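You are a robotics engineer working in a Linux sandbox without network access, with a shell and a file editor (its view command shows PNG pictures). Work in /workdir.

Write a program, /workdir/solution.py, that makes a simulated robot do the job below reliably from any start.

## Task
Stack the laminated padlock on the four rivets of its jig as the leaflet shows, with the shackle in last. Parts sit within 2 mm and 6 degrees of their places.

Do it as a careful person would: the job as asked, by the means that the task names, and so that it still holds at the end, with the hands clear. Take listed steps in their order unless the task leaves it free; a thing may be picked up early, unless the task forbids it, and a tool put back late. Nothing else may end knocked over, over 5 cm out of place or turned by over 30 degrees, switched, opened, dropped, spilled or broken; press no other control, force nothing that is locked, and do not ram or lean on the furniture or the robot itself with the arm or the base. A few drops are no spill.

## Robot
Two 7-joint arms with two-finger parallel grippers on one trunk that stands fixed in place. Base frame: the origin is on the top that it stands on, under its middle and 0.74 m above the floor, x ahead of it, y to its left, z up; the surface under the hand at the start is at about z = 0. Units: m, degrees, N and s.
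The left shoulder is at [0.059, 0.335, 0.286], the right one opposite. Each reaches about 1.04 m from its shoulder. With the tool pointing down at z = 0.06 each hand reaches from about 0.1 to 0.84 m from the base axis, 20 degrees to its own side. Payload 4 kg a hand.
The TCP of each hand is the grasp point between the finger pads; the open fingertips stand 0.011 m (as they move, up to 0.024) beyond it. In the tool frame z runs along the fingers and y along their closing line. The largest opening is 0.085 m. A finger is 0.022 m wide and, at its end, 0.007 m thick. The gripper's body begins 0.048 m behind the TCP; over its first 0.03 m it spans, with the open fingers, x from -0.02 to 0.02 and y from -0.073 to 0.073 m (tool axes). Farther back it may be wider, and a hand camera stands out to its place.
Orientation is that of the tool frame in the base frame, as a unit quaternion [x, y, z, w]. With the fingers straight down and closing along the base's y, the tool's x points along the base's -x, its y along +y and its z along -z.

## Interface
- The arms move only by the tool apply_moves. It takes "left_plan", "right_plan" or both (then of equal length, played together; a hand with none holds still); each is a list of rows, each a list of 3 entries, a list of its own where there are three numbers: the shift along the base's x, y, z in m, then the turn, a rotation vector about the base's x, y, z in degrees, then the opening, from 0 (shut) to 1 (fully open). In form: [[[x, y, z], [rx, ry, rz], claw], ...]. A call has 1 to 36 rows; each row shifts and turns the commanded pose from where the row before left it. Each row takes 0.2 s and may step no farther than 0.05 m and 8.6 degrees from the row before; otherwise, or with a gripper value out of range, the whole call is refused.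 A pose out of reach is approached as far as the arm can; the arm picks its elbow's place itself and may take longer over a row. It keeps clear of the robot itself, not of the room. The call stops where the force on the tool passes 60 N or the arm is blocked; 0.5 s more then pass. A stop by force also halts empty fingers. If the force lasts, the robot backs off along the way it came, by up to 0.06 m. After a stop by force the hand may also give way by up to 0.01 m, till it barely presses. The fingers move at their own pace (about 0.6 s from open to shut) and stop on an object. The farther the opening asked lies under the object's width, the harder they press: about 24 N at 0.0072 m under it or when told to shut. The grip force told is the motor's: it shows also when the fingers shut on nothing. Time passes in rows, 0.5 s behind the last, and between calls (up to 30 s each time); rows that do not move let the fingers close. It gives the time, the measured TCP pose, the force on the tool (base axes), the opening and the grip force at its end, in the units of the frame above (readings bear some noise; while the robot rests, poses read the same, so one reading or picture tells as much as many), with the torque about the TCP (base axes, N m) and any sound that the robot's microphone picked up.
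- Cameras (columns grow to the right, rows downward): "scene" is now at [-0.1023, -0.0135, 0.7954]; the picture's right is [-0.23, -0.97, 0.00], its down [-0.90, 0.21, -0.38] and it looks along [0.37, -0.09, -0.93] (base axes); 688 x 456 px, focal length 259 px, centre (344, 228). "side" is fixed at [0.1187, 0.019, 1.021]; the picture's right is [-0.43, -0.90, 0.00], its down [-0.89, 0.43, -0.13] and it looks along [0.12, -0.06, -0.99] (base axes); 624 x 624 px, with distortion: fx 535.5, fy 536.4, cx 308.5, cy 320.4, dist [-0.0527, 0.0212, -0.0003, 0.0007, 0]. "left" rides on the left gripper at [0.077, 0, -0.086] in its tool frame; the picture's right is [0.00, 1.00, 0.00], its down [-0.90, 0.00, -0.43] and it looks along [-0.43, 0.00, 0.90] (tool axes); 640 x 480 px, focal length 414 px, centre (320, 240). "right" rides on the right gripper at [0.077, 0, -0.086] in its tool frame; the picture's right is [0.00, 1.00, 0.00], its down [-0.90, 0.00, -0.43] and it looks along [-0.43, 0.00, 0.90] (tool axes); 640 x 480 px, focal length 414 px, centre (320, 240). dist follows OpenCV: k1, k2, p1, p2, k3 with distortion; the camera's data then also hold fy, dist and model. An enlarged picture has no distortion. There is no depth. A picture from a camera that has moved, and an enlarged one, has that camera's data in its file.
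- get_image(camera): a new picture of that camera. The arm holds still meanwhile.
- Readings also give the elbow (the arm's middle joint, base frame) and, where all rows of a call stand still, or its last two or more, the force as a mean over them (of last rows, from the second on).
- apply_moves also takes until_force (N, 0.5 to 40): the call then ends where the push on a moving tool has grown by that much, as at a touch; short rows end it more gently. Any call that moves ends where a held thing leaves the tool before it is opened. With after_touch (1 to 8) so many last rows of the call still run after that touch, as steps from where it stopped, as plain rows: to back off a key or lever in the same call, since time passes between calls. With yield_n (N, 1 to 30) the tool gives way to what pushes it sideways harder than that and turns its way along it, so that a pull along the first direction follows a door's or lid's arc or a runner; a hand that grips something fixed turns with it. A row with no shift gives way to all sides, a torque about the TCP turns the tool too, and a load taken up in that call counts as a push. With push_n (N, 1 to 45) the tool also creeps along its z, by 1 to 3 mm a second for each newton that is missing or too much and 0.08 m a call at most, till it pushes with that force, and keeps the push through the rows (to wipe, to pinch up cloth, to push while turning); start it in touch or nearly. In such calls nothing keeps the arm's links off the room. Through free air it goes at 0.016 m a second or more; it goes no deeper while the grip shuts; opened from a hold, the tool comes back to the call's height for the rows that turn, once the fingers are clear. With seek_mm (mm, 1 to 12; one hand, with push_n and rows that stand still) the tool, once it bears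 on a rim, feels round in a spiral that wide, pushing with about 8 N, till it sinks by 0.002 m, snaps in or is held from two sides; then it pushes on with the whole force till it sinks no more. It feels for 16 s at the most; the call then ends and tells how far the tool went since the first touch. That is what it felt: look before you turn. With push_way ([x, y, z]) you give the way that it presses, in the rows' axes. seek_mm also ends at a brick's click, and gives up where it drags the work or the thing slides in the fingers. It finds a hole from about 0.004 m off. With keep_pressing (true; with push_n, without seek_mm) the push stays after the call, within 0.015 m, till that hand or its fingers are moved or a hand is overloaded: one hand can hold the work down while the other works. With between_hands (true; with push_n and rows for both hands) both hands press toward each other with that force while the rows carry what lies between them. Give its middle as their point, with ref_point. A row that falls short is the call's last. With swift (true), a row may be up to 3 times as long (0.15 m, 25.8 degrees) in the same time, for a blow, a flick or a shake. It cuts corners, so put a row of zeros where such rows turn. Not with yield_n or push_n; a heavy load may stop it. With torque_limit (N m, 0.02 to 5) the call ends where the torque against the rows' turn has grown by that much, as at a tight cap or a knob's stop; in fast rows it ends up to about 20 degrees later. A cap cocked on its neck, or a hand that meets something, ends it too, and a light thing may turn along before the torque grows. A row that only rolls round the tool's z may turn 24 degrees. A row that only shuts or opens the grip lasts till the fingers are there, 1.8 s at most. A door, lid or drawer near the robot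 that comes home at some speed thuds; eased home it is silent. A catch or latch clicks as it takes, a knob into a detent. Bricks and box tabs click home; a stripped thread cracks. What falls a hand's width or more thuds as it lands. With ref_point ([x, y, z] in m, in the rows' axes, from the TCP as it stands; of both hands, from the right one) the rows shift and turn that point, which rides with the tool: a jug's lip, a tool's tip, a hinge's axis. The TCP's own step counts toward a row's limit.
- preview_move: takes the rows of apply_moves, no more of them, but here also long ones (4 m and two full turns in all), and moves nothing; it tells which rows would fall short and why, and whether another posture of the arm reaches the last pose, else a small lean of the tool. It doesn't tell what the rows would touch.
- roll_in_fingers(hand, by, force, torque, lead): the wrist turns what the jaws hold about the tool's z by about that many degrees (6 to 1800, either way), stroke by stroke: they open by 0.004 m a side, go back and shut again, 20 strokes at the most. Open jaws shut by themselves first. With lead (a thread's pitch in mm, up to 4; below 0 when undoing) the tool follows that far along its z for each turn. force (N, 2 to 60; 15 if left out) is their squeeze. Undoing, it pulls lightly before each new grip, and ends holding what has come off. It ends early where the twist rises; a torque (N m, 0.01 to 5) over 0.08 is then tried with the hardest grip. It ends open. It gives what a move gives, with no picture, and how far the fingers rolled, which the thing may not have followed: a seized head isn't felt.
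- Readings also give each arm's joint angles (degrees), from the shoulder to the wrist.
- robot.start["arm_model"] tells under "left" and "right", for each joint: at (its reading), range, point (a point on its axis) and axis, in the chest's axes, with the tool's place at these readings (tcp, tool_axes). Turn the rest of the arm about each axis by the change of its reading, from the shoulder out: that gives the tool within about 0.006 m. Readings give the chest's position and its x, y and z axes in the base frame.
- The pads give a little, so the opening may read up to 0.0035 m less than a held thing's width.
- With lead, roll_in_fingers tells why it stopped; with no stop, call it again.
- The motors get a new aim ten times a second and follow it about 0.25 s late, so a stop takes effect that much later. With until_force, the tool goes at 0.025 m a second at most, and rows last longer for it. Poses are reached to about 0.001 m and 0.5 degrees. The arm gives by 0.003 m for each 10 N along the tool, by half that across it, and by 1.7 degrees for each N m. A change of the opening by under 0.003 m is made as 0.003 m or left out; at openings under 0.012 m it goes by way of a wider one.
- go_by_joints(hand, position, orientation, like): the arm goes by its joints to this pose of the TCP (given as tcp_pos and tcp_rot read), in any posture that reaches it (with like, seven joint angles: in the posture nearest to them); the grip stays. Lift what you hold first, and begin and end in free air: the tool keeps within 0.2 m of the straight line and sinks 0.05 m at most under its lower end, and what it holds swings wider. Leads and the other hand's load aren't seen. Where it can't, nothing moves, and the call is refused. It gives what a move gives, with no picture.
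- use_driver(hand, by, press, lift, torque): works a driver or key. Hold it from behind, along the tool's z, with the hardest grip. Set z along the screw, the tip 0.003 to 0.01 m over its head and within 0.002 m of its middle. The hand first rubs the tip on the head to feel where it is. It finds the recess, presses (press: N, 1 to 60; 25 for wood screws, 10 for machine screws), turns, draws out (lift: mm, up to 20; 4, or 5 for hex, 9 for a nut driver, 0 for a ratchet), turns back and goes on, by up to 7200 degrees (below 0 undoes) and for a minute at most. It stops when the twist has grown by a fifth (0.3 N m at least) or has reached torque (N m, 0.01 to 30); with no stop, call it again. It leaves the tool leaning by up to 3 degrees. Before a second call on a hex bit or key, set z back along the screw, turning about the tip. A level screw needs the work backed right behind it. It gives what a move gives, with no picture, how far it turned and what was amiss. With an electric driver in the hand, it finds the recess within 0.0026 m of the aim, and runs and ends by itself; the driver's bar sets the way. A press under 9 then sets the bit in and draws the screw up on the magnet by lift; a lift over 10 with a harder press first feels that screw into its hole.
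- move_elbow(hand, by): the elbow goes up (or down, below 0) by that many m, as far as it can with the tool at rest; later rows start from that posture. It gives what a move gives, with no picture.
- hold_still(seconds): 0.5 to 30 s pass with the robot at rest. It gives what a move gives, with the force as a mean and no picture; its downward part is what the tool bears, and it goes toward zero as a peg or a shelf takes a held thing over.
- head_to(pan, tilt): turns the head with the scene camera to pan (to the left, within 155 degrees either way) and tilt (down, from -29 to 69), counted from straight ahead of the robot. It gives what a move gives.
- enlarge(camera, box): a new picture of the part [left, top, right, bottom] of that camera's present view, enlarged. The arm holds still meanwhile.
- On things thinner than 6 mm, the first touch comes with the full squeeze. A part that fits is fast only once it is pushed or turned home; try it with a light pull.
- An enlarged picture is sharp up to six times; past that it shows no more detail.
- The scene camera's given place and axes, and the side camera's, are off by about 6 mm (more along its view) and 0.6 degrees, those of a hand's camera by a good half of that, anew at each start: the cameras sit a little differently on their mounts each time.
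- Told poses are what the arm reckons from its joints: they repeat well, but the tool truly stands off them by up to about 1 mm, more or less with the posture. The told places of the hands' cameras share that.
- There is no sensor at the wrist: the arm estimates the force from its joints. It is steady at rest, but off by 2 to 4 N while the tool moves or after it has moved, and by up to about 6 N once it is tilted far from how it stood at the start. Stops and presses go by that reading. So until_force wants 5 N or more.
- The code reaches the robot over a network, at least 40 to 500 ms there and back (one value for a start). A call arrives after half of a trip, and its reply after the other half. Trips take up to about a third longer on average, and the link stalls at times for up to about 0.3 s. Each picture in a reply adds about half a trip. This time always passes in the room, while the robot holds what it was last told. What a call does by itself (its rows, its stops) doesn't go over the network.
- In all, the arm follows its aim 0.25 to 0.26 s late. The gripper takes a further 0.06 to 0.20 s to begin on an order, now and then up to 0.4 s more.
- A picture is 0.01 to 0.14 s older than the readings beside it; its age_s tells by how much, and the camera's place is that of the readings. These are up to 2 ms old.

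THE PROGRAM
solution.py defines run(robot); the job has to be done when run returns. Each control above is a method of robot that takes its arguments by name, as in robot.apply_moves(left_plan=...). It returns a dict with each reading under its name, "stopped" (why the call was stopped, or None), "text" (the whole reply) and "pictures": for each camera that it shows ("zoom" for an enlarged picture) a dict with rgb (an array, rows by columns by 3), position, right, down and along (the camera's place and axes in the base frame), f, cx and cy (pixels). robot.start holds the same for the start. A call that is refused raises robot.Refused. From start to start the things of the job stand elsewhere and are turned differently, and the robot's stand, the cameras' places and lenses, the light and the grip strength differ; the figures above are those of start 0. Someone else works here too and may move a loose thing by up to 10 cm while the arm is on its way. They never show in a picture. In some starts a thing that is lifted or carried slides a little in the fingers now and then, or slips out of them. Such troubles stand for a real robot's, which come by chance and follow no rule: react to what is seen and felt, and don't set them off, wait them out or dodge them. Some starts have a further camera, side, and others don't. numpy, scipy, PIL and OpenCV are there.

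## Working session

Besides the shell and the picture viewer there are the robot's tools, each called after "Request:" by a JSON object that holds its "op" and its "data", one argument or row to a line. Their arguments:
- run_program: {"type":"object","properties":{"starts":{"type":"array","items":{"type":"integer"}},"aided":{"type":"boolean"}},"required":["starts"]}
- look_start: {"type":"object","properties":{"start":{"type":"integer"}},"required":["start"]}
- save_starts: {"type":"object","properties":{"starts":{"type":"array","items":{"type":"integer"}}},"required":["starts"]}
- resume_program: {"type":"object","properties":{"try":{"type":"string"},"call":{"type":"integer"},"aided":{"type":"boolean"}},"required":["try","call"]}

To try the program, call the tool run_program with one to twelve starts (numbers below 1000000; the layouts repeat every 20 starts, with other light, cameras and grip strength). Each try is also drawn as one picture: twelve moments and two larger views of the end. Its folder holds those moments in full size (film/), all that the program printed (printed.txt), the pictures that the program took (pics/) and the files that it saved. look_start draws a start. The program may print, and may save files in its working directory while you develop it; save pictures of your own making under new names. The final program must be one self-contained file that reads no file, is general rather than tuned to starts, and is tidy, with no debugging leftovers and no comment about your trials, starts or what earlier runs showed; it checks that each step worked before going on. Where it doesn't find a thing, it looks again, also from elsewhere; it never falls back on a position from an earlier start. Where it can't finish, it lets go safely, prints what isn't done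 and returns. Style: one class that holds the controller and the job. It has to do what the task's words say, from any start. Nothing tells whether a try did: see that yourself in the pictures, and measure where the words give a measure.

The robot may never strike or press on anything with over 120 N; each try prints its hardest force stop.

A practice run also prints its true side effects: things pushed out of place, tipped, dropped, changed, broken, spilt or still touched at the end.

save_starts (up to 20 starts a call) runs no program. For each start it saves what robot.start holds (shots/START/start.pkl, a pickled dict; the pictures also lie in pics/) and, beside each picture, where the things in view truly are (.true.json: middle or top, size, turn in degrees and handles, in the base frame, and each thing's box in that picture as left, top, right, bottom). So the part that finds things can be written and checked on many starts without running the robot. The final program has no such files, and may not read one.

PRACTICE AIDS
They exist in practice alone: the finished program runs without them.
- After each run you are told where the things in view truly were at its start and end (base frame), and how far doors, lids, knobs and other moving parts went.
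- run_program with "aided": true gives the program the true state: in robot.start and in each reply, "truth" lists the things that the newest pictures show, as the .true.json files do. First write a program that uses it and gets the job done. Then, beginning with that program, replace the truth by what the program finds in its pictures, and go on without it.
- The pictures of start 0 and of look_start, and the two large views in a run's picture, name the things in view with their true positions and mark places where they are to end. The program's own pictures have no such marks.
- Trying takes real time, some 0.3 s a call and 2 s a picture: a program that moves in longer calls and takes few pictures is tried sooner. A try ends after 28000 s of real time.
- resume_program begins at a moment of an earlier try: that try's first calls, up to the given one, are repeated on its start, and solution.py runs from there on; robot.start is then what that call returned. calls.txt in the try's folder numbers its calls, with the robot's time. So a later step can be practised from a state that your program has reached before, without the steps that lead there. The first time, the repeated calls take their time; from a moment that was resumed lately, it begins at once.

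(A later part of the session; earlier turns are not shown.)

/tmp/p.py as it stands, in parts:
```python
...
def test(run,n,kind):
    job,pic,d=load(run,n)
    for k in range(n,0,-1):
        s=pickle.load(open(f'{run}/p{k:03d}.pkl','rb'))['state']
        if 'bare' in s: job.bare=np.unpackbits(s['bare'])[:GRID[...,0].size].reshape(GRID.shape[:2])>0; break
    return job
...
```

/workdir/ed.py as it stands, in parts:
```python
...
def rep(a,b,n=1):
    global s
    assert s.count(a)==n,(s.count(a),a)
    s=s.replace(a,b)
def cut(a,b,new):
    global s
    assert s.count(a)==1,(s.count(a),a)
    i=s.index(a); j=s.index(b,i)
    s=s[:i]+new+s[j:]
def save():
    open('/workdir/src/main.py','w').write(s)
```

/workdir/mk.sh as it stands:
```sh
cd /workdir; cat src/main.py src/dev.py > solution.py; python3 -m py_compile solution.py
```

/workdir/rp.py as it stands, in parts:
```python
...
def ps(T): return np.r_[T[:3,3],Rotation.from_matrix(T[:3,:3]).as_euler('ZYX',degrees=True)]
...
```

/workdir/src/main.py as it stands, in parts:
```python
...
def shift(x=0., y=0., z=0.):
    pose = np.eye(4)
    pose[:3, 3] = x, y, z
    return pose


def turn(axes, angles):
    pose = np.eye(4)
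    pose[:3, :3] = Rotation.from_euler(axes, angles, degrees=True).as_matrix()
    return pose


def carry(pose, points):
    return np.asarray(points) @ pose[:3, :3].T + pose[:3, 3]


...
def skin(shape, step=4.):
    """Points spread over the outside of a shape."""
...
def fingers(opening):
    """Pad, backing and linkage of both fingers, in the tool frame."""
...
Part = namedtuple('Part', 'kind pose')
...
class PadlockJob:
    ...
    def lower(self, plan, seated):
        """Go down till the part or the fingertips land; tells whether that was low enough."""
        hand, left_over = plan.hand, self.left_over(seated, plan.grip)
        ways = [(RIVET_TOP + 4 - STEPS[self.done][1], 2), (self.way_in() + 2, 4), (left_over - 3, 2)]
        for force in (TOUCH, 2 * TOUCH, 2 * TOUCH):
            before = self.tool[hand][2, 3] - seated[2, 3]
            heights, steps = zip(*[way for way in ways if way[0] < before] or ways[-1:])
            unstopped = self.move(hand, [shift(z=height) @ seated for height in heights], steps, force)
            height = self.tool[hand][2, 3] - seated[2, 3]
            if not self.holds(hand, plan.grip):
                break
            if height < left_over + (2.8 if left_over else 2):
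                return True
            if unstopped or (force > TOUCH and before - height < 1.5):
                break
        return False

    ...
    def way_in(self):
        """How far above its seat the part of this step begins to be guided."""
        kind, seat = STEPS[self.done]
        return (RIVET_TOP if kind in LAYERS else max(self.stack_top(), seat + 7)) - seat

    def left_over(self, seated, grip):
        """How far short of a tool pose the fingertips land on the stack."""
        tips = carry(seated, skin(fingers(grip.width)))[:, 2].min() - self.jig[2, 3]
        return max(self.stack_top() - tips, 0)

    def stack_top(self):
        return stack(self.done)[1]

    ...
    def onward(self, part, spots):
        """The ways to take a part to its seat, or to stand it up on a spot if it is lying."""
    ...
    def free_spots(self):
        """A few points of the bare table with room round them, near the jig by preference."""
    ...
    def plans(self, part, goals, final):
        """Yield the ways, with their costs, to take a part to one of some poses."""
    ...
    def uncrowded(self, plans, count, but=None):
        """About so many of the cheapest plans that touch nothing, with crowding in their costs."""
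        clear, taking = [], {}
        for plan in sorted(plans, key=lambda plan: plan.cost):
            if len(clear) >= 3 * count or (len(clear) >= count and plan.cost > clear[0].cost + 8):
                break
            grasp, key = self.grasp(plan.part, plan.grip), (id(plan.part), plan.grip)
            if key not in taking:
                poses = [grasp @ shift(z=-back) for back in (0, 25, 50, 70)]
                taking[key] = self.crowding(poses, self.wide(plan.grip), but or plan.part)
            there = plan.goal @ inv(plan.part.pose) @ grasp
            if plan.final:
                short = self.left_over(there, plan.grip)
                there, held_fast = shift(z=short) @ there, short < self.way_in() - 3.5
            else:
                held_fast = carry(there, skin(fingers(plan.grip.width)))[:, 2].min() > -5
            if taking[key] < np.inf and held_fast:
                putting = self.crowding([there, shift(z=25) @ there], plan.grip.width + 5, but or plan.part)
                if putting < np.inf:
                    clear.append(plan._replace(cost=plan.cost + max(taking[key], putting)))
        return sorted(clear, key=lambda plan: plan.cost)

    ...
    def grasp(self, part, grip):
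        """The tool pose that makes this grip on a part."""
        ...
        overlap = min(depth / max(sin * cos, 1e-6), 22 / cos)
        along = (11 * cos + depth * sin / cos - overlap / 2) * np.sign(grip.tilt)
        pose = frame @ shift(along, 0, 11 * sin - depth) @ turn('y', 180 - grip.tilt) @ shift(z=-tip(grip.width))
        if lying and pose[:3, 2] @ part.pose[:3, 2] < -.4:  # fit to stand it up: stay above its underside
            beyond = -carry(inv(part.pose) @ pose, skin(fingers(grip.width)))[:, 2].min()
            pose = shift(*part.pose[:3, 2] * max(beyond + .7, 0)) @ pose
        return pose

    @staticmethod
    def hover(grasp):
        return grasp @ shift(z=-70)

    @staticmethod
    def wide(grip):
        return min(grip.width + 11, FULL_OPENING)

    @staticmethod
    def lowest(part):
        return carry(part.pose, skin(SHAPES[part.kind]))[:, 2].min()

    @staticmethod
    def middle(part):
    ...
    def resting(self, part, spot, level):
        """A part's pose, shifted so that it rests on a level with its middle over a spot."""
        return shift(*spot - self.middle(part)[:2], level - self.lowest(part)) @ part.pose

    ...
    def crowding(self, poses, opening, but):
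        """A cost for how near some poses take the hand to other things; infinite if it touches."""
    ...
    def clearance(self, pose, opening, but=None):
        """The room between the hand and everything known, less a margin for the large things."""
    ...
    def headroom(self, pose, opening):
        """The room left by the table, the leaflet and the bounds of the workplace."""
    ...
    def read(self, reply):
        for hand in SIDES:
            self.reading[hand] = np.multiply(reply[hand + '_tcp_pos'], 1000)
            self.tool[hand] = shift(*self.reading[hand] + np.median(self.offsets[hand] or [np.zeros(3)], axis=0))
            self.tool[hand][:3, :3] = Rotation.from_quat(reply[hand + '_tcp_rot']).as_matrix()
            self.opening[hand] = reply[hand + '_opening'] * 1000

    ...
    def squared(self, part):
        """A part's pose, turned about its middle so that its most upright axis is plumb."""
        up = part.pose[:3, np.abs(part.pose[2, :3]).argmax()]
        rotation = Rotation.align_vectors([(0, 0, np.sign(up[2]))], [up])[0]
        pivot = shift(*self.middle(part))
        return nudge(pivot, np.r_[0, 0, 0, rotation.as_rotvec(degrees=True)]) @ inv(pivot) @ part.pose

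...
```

```bash
cd /workdir; cat src/dev.py src/inject.py; cat /tmp/p.py /tmp/q.py; cat ed.py tr.sh
```

```text
# ---- development tracing (not part of the final program)
import pickle as _pk, time as _time
np.set_printoptions(precision=1, suppress=True, linewidth=200)
_log = open('trace.txt', 'w'); _n = [0]
def _p(*a): print(*a, file=_log, flush=True)
def _ps(T):
    if T is None: return 'None'
    return str(np.r_[T[:3, 3], Rotation.from_matrix(T[:3, :3]).as_euler('ZYX', degrees=True)])
def _wrap(name, after):
    f = getattr(PadlockJob, name)
    def g(self, *a, **k):
        r = f(self, *a, **k); after(self, r, *a, **k); return r
    setattr(PadlockJob, name, g)
_read = PadlockJob.read
def _rd(self, reply):
    self._r = reply; _read(self, reply)
PadlockJob.read = _rd
def _look(self, pic, hand, points=None, margin=0):
    _n[0] += 1; self._pic = _n[0]
    st = {k: v for k, v in self.__dict__.items() if k not in ('robot', '_r', 'paper', 'carried', 'bare')}
    if points is None: st['bare'] = np.packbits(self.bare)
    st['loose'] = [tuple(p) for p in self.loose]; st['setbacks'] = Counter()
    cv2.imwrite(f'p{_n[0]:03d}.png', pic.rgb[:, :, ::-1])
    _pk.dump(dict(pose=pic.pose, focal=pic.focal, centre=pic.centre, hand=hand, state=st, calls=[]), open(f'p{_n[0]:03d}.pkl', 'wb'))
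_wrap('look', _look)
def _loc(self, r, picture, shape, guesses, reach, doubt, screens=()):
    kind = next((k for k, v in SHAPES.items() if v is shape), 'pads' if isinstance(shape[0], Line) else 'plain')
    f = f'p{self._pic:03d}.pkl'; d = _pk.load(open(f, 'rb'))
    d['calls'].append(dict(kind=kind, cam=picture.pose, guesses=guesses[:60], reach=reach, doubt=doubt, screens=[([tuple(p[:8]) + (tuple(map(tuple, p.holes)),) if isinstance(p, Prism) else tuple(p) for p in s], T) for s, T in screens], result=(r.pose, r.score)))
    _pk.dump(d, open(f, 'wb'))
    _p(f'      locate p{self._pic} {kind} {r.score:.2f}/{r.evidence:.0f} {_ps(r.pose)} d0 {gap(r.pose, guesses[0])}')
_wrap('locate', _loc)
_wrap('recognise', lambda s, r, *a: _p(f'    recognise p{s._pic} {r[0].kind} {r[1]:.2f} {_ps(r[0].pose)}'))
_wrap('scan', lambda s, r, h, *a: _p(f'  scan {h} {a} {s.tool[h][:3, 3]} missing {dict(s.missing())} leaflet {_ps(s.leaflet)} mount {np.array(s.mount_errors[h]).round(2).tolist()}'))
_wrap('in_reach', lambda s, r, p: _p(f'  plan {p.part.kind} {p.part.pose[:3, 3]} {p.hand} {p.grip.point} {np.round(p.grip.line, 1) * p.grip.side} w{p.grip.width} t{p.grip.tilt} cost {p.cost:.1f} final {p.final} yaw {s.polar(p.hand, s.grasp(p.part, p.grip))[3]:.0f}>{s.polar(p.hand, p.goal @ inv(p.part.pose) @ s.grasp(p.part, p.grip))[3]:.0f} ok {r}'))
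def _mv(s, r, h, poses, steps=45, touch=None):
    q = s._r
    if not r or touch or q.get('sound'):
        _p(f'    move {h} t={q["clock"]} {"ok" if r else "SHORT"} {gap(s.tool[h], poses[-1])} F {q[h + "_ft_force"]} w {s.opening[h]:.1f} {(q["stopped"] or "")[:110]} {q.get("sound") or ""} {"" if r or touch else q[h + "_joint angles"]}')
_wrap('move', _mv)
for _name in ('pick', 'measure'): _wrap(_name, lambda s, r, *a, _name=_name: _p(f'  {_name} {_ps(r)} w {s.opening[s.working]:.1f} jig {_ps(s.jig)}'))
for _name in ('tamp', 'lower', 'insert', 'confirm', 'set_down', 'straighten'): _wrap(_name, lambda s, r, *a, _name=_name: _p(f'  {_name} {r}'))
_adv = PadlockJob.advance
def _adv2(s):
    n = s.done; kind = STEPS[n][0]; _adv(s)
    _p(f'ADD {kind} {STEPS[n][1]} {s.done > n} t={s._r["clock"]} cpu={_time.process_time():.0f}')
    if s.done == n: print('retry', kind, STEPS[n][1], end='; ')
PadlockJob.advance = _adv2
_wrap('rummage', lambda s, r, *a: _p(f'  rummage p{s._pic} {r} {_ps(s.loose[-1].pose) if r else ""}'))

_rec = PadlockJob.recognise
def _rec2(self, picture, kinds, guesses, screens):
    r = _rec(self, picture, kinds, guesses, screens)
    f = f'p{self._pic:03d}.pkl'; d = _pk.load(open(f, 'rb'))
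    d['rec'] = dict(kinds=kinds, guesses=guesses, screens=d['calls'][0]['screens'])
    d['calls'] = [dict(d['calls'][0], kind=r[0].kind, result=(r[0].pose, r[1]))]
    _pk.dump(d, open(f, 'wb'))
    return r
PadlockJob.recognise = _rec2

_sq = PadlockJob.squeeze
def _sq2(self, hand, opening):
    _sq(self, hand, opening); self._t0 = self._r['clock']; self._at = self.tool[hand][:3, 3].copy(); _p(f'    squeeze t={self._t0} w {self.opening[hand]:.1f} force {self._r[hand + "_grip_force"]}')
PadlockJob.squeeze = _sq2
def _mv2(s, r, h, poses, steps=45, touch=None):
    if 'left the tool' in (s._r['stopped'] or ''):
        m = f'LOST {STEPS[s.done][0]} after {s._r["clock"] - s._t0:.1f}s, moved {s.tool[h][:3, 3] - s._at}, to jig {s.tool[h][:3, 3] - (s.jig[:3, 3] if s.jig is not None else 0)}'
        _p(m); print(m)
_wrap('move', _mv2)


# ---- fault injection (development only): let go of parts in mid-air
class _Dropper:
    def __init__(self, robot):
        self._robot = robot; self.job = None; self.at = None; self.seen = set()
        self.rng = np.random.default_rng(int(abs(robot.start['left_tcp_pos'][0]) * 1e4 + abs(robot.start['right_tcp_pos'][1]) * 1e7))
    def __getattr__(self, k): return getattr(self._robot, k)
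    def apply_moves(self, **k):
        job = self.job; hand = 'left' if 'left_plan' in k else 'right'; rows = k[hand + '_plan']
        if job.carried and job.done not in self.seen:
            self.seen.add(job.done)
            if self.rng.random() < ODDS.get(job.carried.part.kind, ODDS['plate']):
                self.at = job._t0 + self.rng.uniform(*WHEN)
        if self.at is not None and job.carried and 'until_force' not in k:
            n = max(int((self.at - job._r['clock']) / .2), 0)
            if n < len(rows):
                self.at = None
                claw = rows[0][2]; wide = min((job.opening[hand] + 9) / 85, 1)
                still = [[0, 0, 0], [0, 0, 0]]
                tail = [r[:2] + [wide] for r in (rows[n:n + 2] + [still + [0]] * 2)[:2]]
                self._robot.apply_moves(**{hand + '_plan': rows[:n][:34] + tail})
                reply = self._robot.apply_moves(**{hand + '_plan': [still + [claw]] * 3})
                reply['stopped'] = 'left the tool (injected)'
                return reply
        elif 'until_force' in k or not job.carried: self.at = None
        return self._robot.apply_moves(**k)

def run(robot):
    d = _Dropper(robot); d.job = PadlockJob(d); d.job.run()
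ODDS = {'plate': .15, 'bumper': .5, 'core': 1, 'bar': 1, 'shackle': 1}
WHEN = (.6, 4.6)
import sys,time; sys.path.insert(0,'/workdir')
from rp import *
def test(run,n,kind):
    job,pic,d=load(run,n)
    for k in range(n,0,-1):
        s=pickle.load(open(f'{run}/p{k:03d}.pkl','rb'))['state']
        if 'bare' in s: job.bare=np.unpackbits(s['bare'])[:GRID[...,0].size].reshape(GRID.shape[:2])>0; break
    return job
for run,n,kind,pose in (('runs/026_start200',45,'bumper',shift(319.1,-104.3,15.2)@turn('ZYX',(90.3,0,0))),('runs/026_start205',55,'core',shift(454.7,-169.2,7.8)@turn('ZYX',(-16,0,90))),('runs/026_start207',98,'shackle',shift(384.9,-280.7,26.8)@turn('ZYX',(97.3,-.3,113.3)))):
    job=test(run,n,kind); job.loose=[p for p in job.loose if p.kind!=kind]+[Part(kind,pose)]; job.setbacks['tries']=2
    job.first_in_reach=lambda plans: plans[:3] or None
    t=time.time(); r=job.choose(kind); print(kind,job.may_lie(job.loose[-1]),f'{time.time()-t:.1f}s')
    for p in r or []: print('   ',round(p.cost,1),p.hand,p.grip,p.final,ps(p.goal))
    if not r:
        part=job.loose[-1]; spots=job.free_spots(); print('spots',spots,'leaflet',ps(job.leaflet),'jig',ps(job.jig))
        seen=set()
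        for pinch,side,tilt in product(PINCHES[kind],(1,-1),TILTS):
            g=Grip(*pinch,side,tilt)
            if abs(part.pose[2,:3]@pinch.line)>.45: continue
            G=job.grasp(part,g)
            if max(job.headroom(G,job.wide(g)),-99)>-10: print(pinch.point,np.round(pinch.line,1),side,tilt,'strain',[round(max(job.strain(h,G),job.strain(h,job.hover(G))),1) for h in SIDES],'head',round(job.headroom(G,job.wide(g)),1),'clear',round(job.clearance(G,job.wide(g),part),1))
exec(open('/tmp/p.py').read().split('for run,n,kind')[0])
kind='shackle'; job=test('runs/026_start207',98,kind); part=Part(kind,shift(384.9,-280.7,26.8)@turn('ZYX',(97.3,-.3,113.3))); job.loose=[part]; job.setbacks['tries']=2
for spot,yaw in product(job.free_spots(),range(0,360,45)):
    laid=job.resting(Part(kind,turn('z',yaw)@job.squared(part)),spot,0)
    on=job.onward(Part(kind,laid),[spot]); a=job.uncrowded(on,2,part); b=list(job.plans(part,[laid],False)); c=job.uncrowded(b,3)
    if on or yaw==0: print(spot,ps(laid).round(),len(on),len(a),len(b),len(c))
on=job.onward(Part(kind,job.resting(Part(kind,turn('z',180)@job.squared(part)),job.free_spots()[1],0)),[])
for p in sorted(on,key=lambda p:p.cost)[:8]:
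    g=job.grasp(p.part,p.grip); th=p.goal@inv(p.part.pose)@g; sh=job.left_over(th,p.grip)
    print(round(p.cost,1),p.hand,p.grip.point,p.grip.side,p.grip.tilt,'take',[round(job.clearance(g@shift(z=-b),job.wide(p.grip),part),1) for b in (0,25,50,70)],'put',round(job.clearance(th,p.grip.width+5,part),1),round(job.headroom(th,p.grip.width+5),1),sh,job.way_in(),th[:3,2].round(2))
"""tiny editing helpers for src/main.py"""
s=open('/workdir/src/main.py').read()
def rep(a,b,n=1):
    global s
    assert s.count(a)==n,(s.count(a),a)
    s=s.replace(a,b)
def cut(a,b,new):
    global s
    assert s.count(a)==1,(s.count(a),a)
    i=s.index(a); j=s.index(b,i)
    s=s[:i]+new+s[j:]
def save():
    open('/workdir/src/main.py','w').write(s)
# compact trace view
cut -c1-${2:-170} $1/trace.txt | grep -v "locate" | sed 's/  */ /g; s/stopped in row \([0-9]*\).*the force on the tool changed.*/touch row \1/'
```

```bash
cd /workdir; cat > /tmp/q.py <<'EOF'
exec(open('/tmp/p.py').read().split('for run,n,kind')[0])
kind='shackle'; job=test('runs/026_start207',98,kind); part=Part(kind,shift(384.9,-280.7,26.8)@turn('ZYX',(97.3,-.3,113.3))); job.loose=[part]; job.setbacks['tries']=2
print(ps(job.block), ps(job.jig), ps(job.leaflet))
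for spot,yaw in product(job.free_spots(),range(0,360,45)):
    laid=job.resting(Part(kind,turn('z',yaw)@job.squared(part)),spot,0)
    on=job.onward(Part(kind,laid),[spot]); a=job.uncrowded(on,2,part); b=list(job.plans(part,[laid],False)); c=job.uncrowded(b,3)
    if a:
        print(spot,ps(laid).round(),len(on),len(a),len(b),len(c))
        for p in sorted(b,key=lambda p:p.cost)[:4]:
            g=job.grasp(p.part,p.grip); th=p.goal@inv(p.part.pose)@g
            print('    ',round(p.cost,1),p.hand,p.grip.point,p.grip.side,p.grip.tilt,'take',[round(job.clearance(g@shift(z=-b),job.wide(p.grip),part),1) for b in (0,25,50,70)],'put',round(job.clearance(th,p.grip.width+5,part),1),round(job.headroom(th,p.grip.width+5),1),'tips',carry(th, skin(fingers(p.grip.width)))[:, 2].min().round(1))
EOF
python3 /tmp/q.py; ls runs/026_start207 | head -5; ls runs/026_start207/film
```

```text
calls.txt
film
film.png
p001.pkl
p001.png
00_0s.png
01_30s.png
02_56s.png
03_106s.png
04_133s.png
05_170s.png
06_224s.png
07_284s.png
08_357s.png
09_497s.png
10_614s.png
11_729s.pngTraceback (most recent call last):
  File "/tmp/q.py", line 3, in <module>
    print(ps(job.block), ps(job.jig), ps(job.leaflet))
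          ~~^^^^^^^^^^^
  File "/workdir/rp.py", line 7, in ps
    def ps(T): return np.r_[T[:3,3],Rotation.from_matrix(T[:3,:3]).as_euler('ZYX',degrees=True)]
                            ~^^^^^^
TypeError: 'NoneType' object is not subscriptable
```

```bash
cd /workdir; sed -i 's/^print(ps(job.block), /print(/' /tmp/q.py; python3 /tmp/q.py
```

```text
[336.53 -79.48   0.18  89.73   0.     0.  ] [ 478.98 -108.92    0.     -0.5   -63.     -0.  ]
[238. -79.] [274. -74.   5. -83.   0.  90.] 48 4 49 0
     8.8 right (0, 0, 40) -1 20 take [np.float64(-50.3), np.float64(-47.2), np.float64(-44.1), np.float64(-41.6)] put 35.6 35.6 tips 0.3
     9.4 right (0, 0, 40) -1 10 take [np.float64(-32.4), np.float64(-25.1), np.float64(-17.7), np.float64(-11.9)] put 29.5 29.5 tips -2.9
     10.0 right (0, 0, 40) -1 0 take [np.float64(-12.1), np.float64(-0.8), np.float64(10.6), np.float64(19.6)] put 11.6 21.6 tips -6.1
     12.3 left (0, 0, 40) 1 0 take [np.float64(38.0), np.float64(47.2), np.float64(58.5), np.float64(67.6)] put -18.6 19.5 tips -6.1
[238. -79.] [260. -50.   5. -38.   0.  90.] 53 6 47 0
     12.6 left (0, 0, 40) -1 0 take [np.float64(-12.1), np.float64(-0.8), np.float64(10.6), np.float64(19.6)] put 0.0 21.6 tips -6.1
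     13.5 left (0, 0, 40) 1 0 take [np.float64(38.0), np.float64(47.2), np.float64(58.5), np.float64(67.6)] put 0.0 19.5 tips -6.1
     13.7 right (0, 0, 67.4) 1 0 take [np.float64(-51.5), np.float64(-50.5), np.float64(-48.8), np.float64(-47.5)] put 38.6 38.6 tips 3.6
     15.9 right (0, 0, 67.4) -1 0 take [np.float64(-51.5), np.float64(-50.5), np.float64(-48.8), np.float64(-47.5)] put 38.6 38.6 tips 3.6
[ 337.  -428.5] [ 315. -457.    5.  142.    0.   90.] 57 2 38 0
     8.1 right (0, 0, 40) -1 20 take [np.float64(-50.3), np.float64(-47.2), np.float64(-44.1), np.float64(-41.6)] put 35.6 35.6 tips 0.3
     11.0 right (0, 0, 40) -1 32 take [np.float64(-69.7), np.float64(-71.8), np.float64(-73.9), np.float64(-74.5)] put 33.5 33.5 tips -0.4
     11.2 right (0, 0, 40) -1 10 take [np.float64(-32.4), np.float64(-25.1), np.float64(-17.7), np.float64(-11.9)] put 29.5 29.5 tips -2.9
     12.6 right (0, 0, 40) -1 37 take [np.float64(-74.0), np.float64(-74.2), np.float64(-74.9), np.float64(-74.0)] put 31.2 31.2 tips -0.9
[ 337.  -428.5] [ 342. -464.    5. -173.    0.   90.] 66 6 26 0
     8.2 right (0, 0, 40) -1 20 take [np.float64(-50.3), np.float64(-47.2), np.float64(-44.1), np.float64(-41.6)] put 35.6 35.6 tips 0.3
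     9.0 right (0, 0, 40) -1 10 take [np.float64(-32.4), np.float64(-25.1), np.float64(-17.7), np.float64(-11.9)] put 29.5 29.5 tips -2.9
     9.1 right (0, 0, 40) -1 0 take [np.float64(-12.1), np.float64(-0.8), np.float64(10.6), np.float64(19.6)] put 21.6 21.6 tips -6.1
     13.2 right (0, 0, 40) -1 32 take [np.float64(-69.7), np.float64(-71.8), np.float64(-73.9), np.float64(-74.5)] put 33.5 33.5 tips -0.4
[ 337.  -428.5] [ 366. -451.    5. -128.    0.   90.] 53 6 16 0
     14.9 right (0, 0, 67.4) 1 0 take [np.float64(-51.5), np.float64(-50.5), np.float64(-48.8), np.float64(-47.5)] put 38.6 38.6 tips 3.6
     15.6 right (0, 0, 67.4) -1 0 take [np.float64(-51.5), np.float64(-50.5), np.float64(-48.8), np.float64(-47.5)] put 38.6 38.6 tips 3.6
     17.1 right (-19.1, 0, 40) -1 20 take [np.float64(-51.3), np.float64(-48.2), np.float64(-45.1), np.float64(-42.6)] put 34.7 34.7 tips 0.3
     18.9 right (0, 0, 67.4) -1 10 take [np.float64(-51.7), np.float64(-50.5), np.float64(-49.4), np.float64(-48.5)] put 36.4 36.4 tips 3.7
[425.5 -19. ] [ 430.  -55.    5. -173.    0.   90.] 58 2 69 0
     6.4 right (0, 0, 40) -1 20 take [np.float64(-50.3), np.float64(-47.2), np.float64(-44.1), np.float64(-41.6)] put -1.6 -1.6 tips 0.3
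     6.4 right (0, 0, 40) -1 10 take [np.float64(-32.4), np.float64(-25.1), np.float64(-17.7), np.float64(-11.9)] put -5.1 -5.1 tips -2.9
     7.2 right (0, 0, 40) -1 0 take [np.float64(-12.1), np.float64(-0.8), np.float64(10.6), np.float64(19.6)] put -9.3 -9.3 tips -6.1
     9.9 right (0, 0, 40) -1 32 take [np.float64(-69.7), np.float64(-71.8), np.float64(-73.9), np.float64(-74.5)] put 0.9 0.9 tips -0.4
[425.5 -19. ] [ 454.  -41.    5. -128.    0.   90.] 49 2 49 0
     6.8 right (0, 0, 40) -1 20 take [np.float64(-50.3), np.float64(-47.2), np.float64(-44.1), np.float64(-41.6)] put 13.0 13.0 tips 0.3
     6.8 right (0, 0, 40) -1 10 take [np.float64(-32.4), np.float64(-25.1), np.float64(-17.7), np.float64(-11.9)] put 4.8 4.8 tips -2.9
     6.8 right (0, 0, 40) -1 0 take [np.float64(-12.1), np.float64(-0.8), np.float64(10.6), np.float64(19.6)] put -3.7 -3.7 tips -6.1
     10.3 right (0, 0, 40) -1 32 take [np.float64(-69.7), np.float64(-71.8), np.float64(-73.9), np.float64(-74.5)] put 6.7 20.4 tips -0.4
[481. 155.] [ 510.  133.    5. -128.    0.   90.] 38 5 48 0
     6.8 right (0, 0, 40) -1 20 take [np.float64(-50.3), np.float64(-47.2), np.float64(-44.1), np.float64(-41.6)] put 14.6 14.6 tips 0.3
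     6.8 right (0, 0, 40) -1 10 take [np.float64(-32.4), np.float64(-25.1), np.float64(-17.7), np.float64(-11.9)] put 0.4 0.4 tips -2.9
     6.8 right (0, 0, 40) -1 0 take [np.float64(-12.1), np.float64(-0.8), np.float64(10.6), np.float64(19.6)] put -18.3 -18.3 tips -6.1
     10.3 right (0, 0, 40) -1 32 take [np.float64(-69.7), np.float64(-71.8), np.float64(-73.9), np.float64(-74.5)] put 20.8 20.8 tips -0.4
[481. 155.] [517. 160.   5. -83.   0.  90.] 57 6 59 0
     7.4 right (0, 0, 40) -1 20 take [np.float64(-50.3), np.float64(-47.2), np.float64(-44.1), np.float64(-41.6)] put -9.3 -9.3 tips 0.3
     8.2 right (0, 0, 40) -1 10 take [np.float64(-32.4), np.float64(-25.1), np.float64(-17.7), np.float64(-11.9)] put -18.9 -18.9 tips -2.9
     10.6 right (0, 0, 40) -1 32 take [np.float64(-69.7), np.float64(-71.8), np.float64(-73.9), np.float64(-74.5)] put -0.6 -0.6 tips -0.4
     11.7 right (0, 0, 67.4) 1 0 take [np.float64(-51.5), np.float64(-50.5), np.float64(-48.8), np.float64(-47.5)] put 24.7 24.7 tips 3.6
```

View /workdir/runs/026_start207/film/11_729s.png

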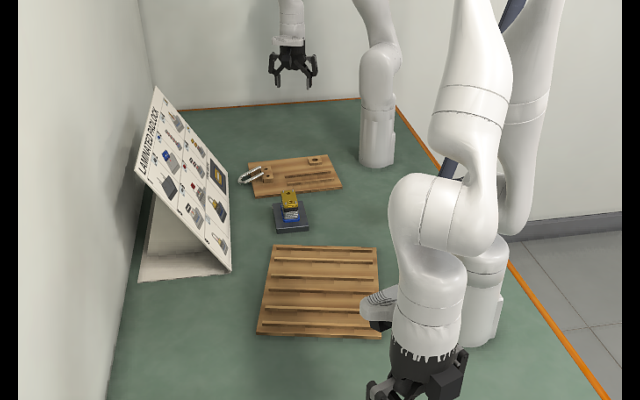

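```bash
cd /workdir; cat > /tmp/e.py <<'EOF'
from ed import *
cut("""            if plan.final:
                short = self.left_over(there, plan.grip)""","""                if putting < np.inf:""","""            short = self.left_over(there, plan.grip, self.stack_top() + self.jig[2, 3] if plan.final else 0)
            if taking[key] < np.inf and short < (self.way_in() - 3.5 if plan.final else 10):
                poses = [shift(z=short + z) @ there for z in (0, 25)]
                putting = self.crowding(poses, plan.grip.width + 5, but or plan.part) + short * (not plan.final)
""")
cut("""    def left_over(self, seated, grip):""","""    def stack_top(self):""",'''    @staticmethod
    def left_over(pose, grip, floor):
        """How far short of a tool pose the fingertips land on a floor."""
        return max(floor - carry(pose, skin(fingers(grip.width)))[:, 2].min(), 0)

''')
rep("""        hand, left_over = plan.hand, self.left_over(seated, plan.grip)
""","""        hand, left_over = plan.hand, self.left_over(seated, plan.grip, self.stack_top() + self.jig[2, 3])
""")
save()
EOF
PYTHONPATH=/workdir python3 /tmp/e.py; sh mk.sh; python3 /tmp/p.py; cat src/main.py src/dev.py src/inject.py > solution.py
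```

```text
bumper True 0.4s
    8.9 left Grip(point=(18, 0, 3.5), line=(0, 1, 0), width=40, depth=3.5, cost=6, side=1, tilt=0) True [332.91 -79.93  16.93  89.98   0.     0.  ]
    10.9 left Grip(point=(0, 13, 3.5), line=(1, 0, 0), width=70, depth=3.5, cost=6, side=1, tilt=10) True [332.91 -79.93  16.93  89.98   0.     0.  ]
    11.5 right Grip(point=(18, 0, 3.5), line=(0, 1, 0), width=40, depth=3.5, cost=6, side=-1, tilt=0) True [332.91 -79.93  16.93  89.98   0.     0.  ]
core True 3.3s
    38.7 right Grip(point=(0, 0, 17), line=(0, 0, 1), width=34, depth=7, cost=6, side=-1, tilt=10) False [203.37 -79.76   7.85 -61.     0.    90.  ]
    38.8 right Grip(point=(0, 0, 17), line=(0, 0, 1), width=34, depth=7, cost=6, side=-1, tilt=0) False [203.37 -79.76   7.85 -61.     0.    90.  ]
    39.1 right Grip(point=(0, 0, 17), line=(0, 0, 1), width=34, depth=7, cost=6, side=-1, tilt=0) False [ 357.24 -522.87    7.85 -151.      0.     90.  ]
shackle True 3.7s
    53.3 right Grip(point=(-19.1, 0, 40), line=(1, 0, 0), width=9.4, depth=9, cost=6, side=-1, tilt=-10) False [ 341.62 -464.25    4.7  -172.64    0.     90.  ]
    53.6 left Grip(point=(0, 0, 40), line=(1, 0, 0), width=47.6, depth=9, cost=0, side=1, tilt=0) False [260.01 -50.45   4.7  -37.64   0.    90.  ]
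    54.5 left Grip(point=(0, 0, 40), line=(1, 0, 0), width=47.6, depth=9, cost=0, side=-1, tilt=-10) False [273.75 -74.38   4.7  -82.64   0.    90.  ]
```

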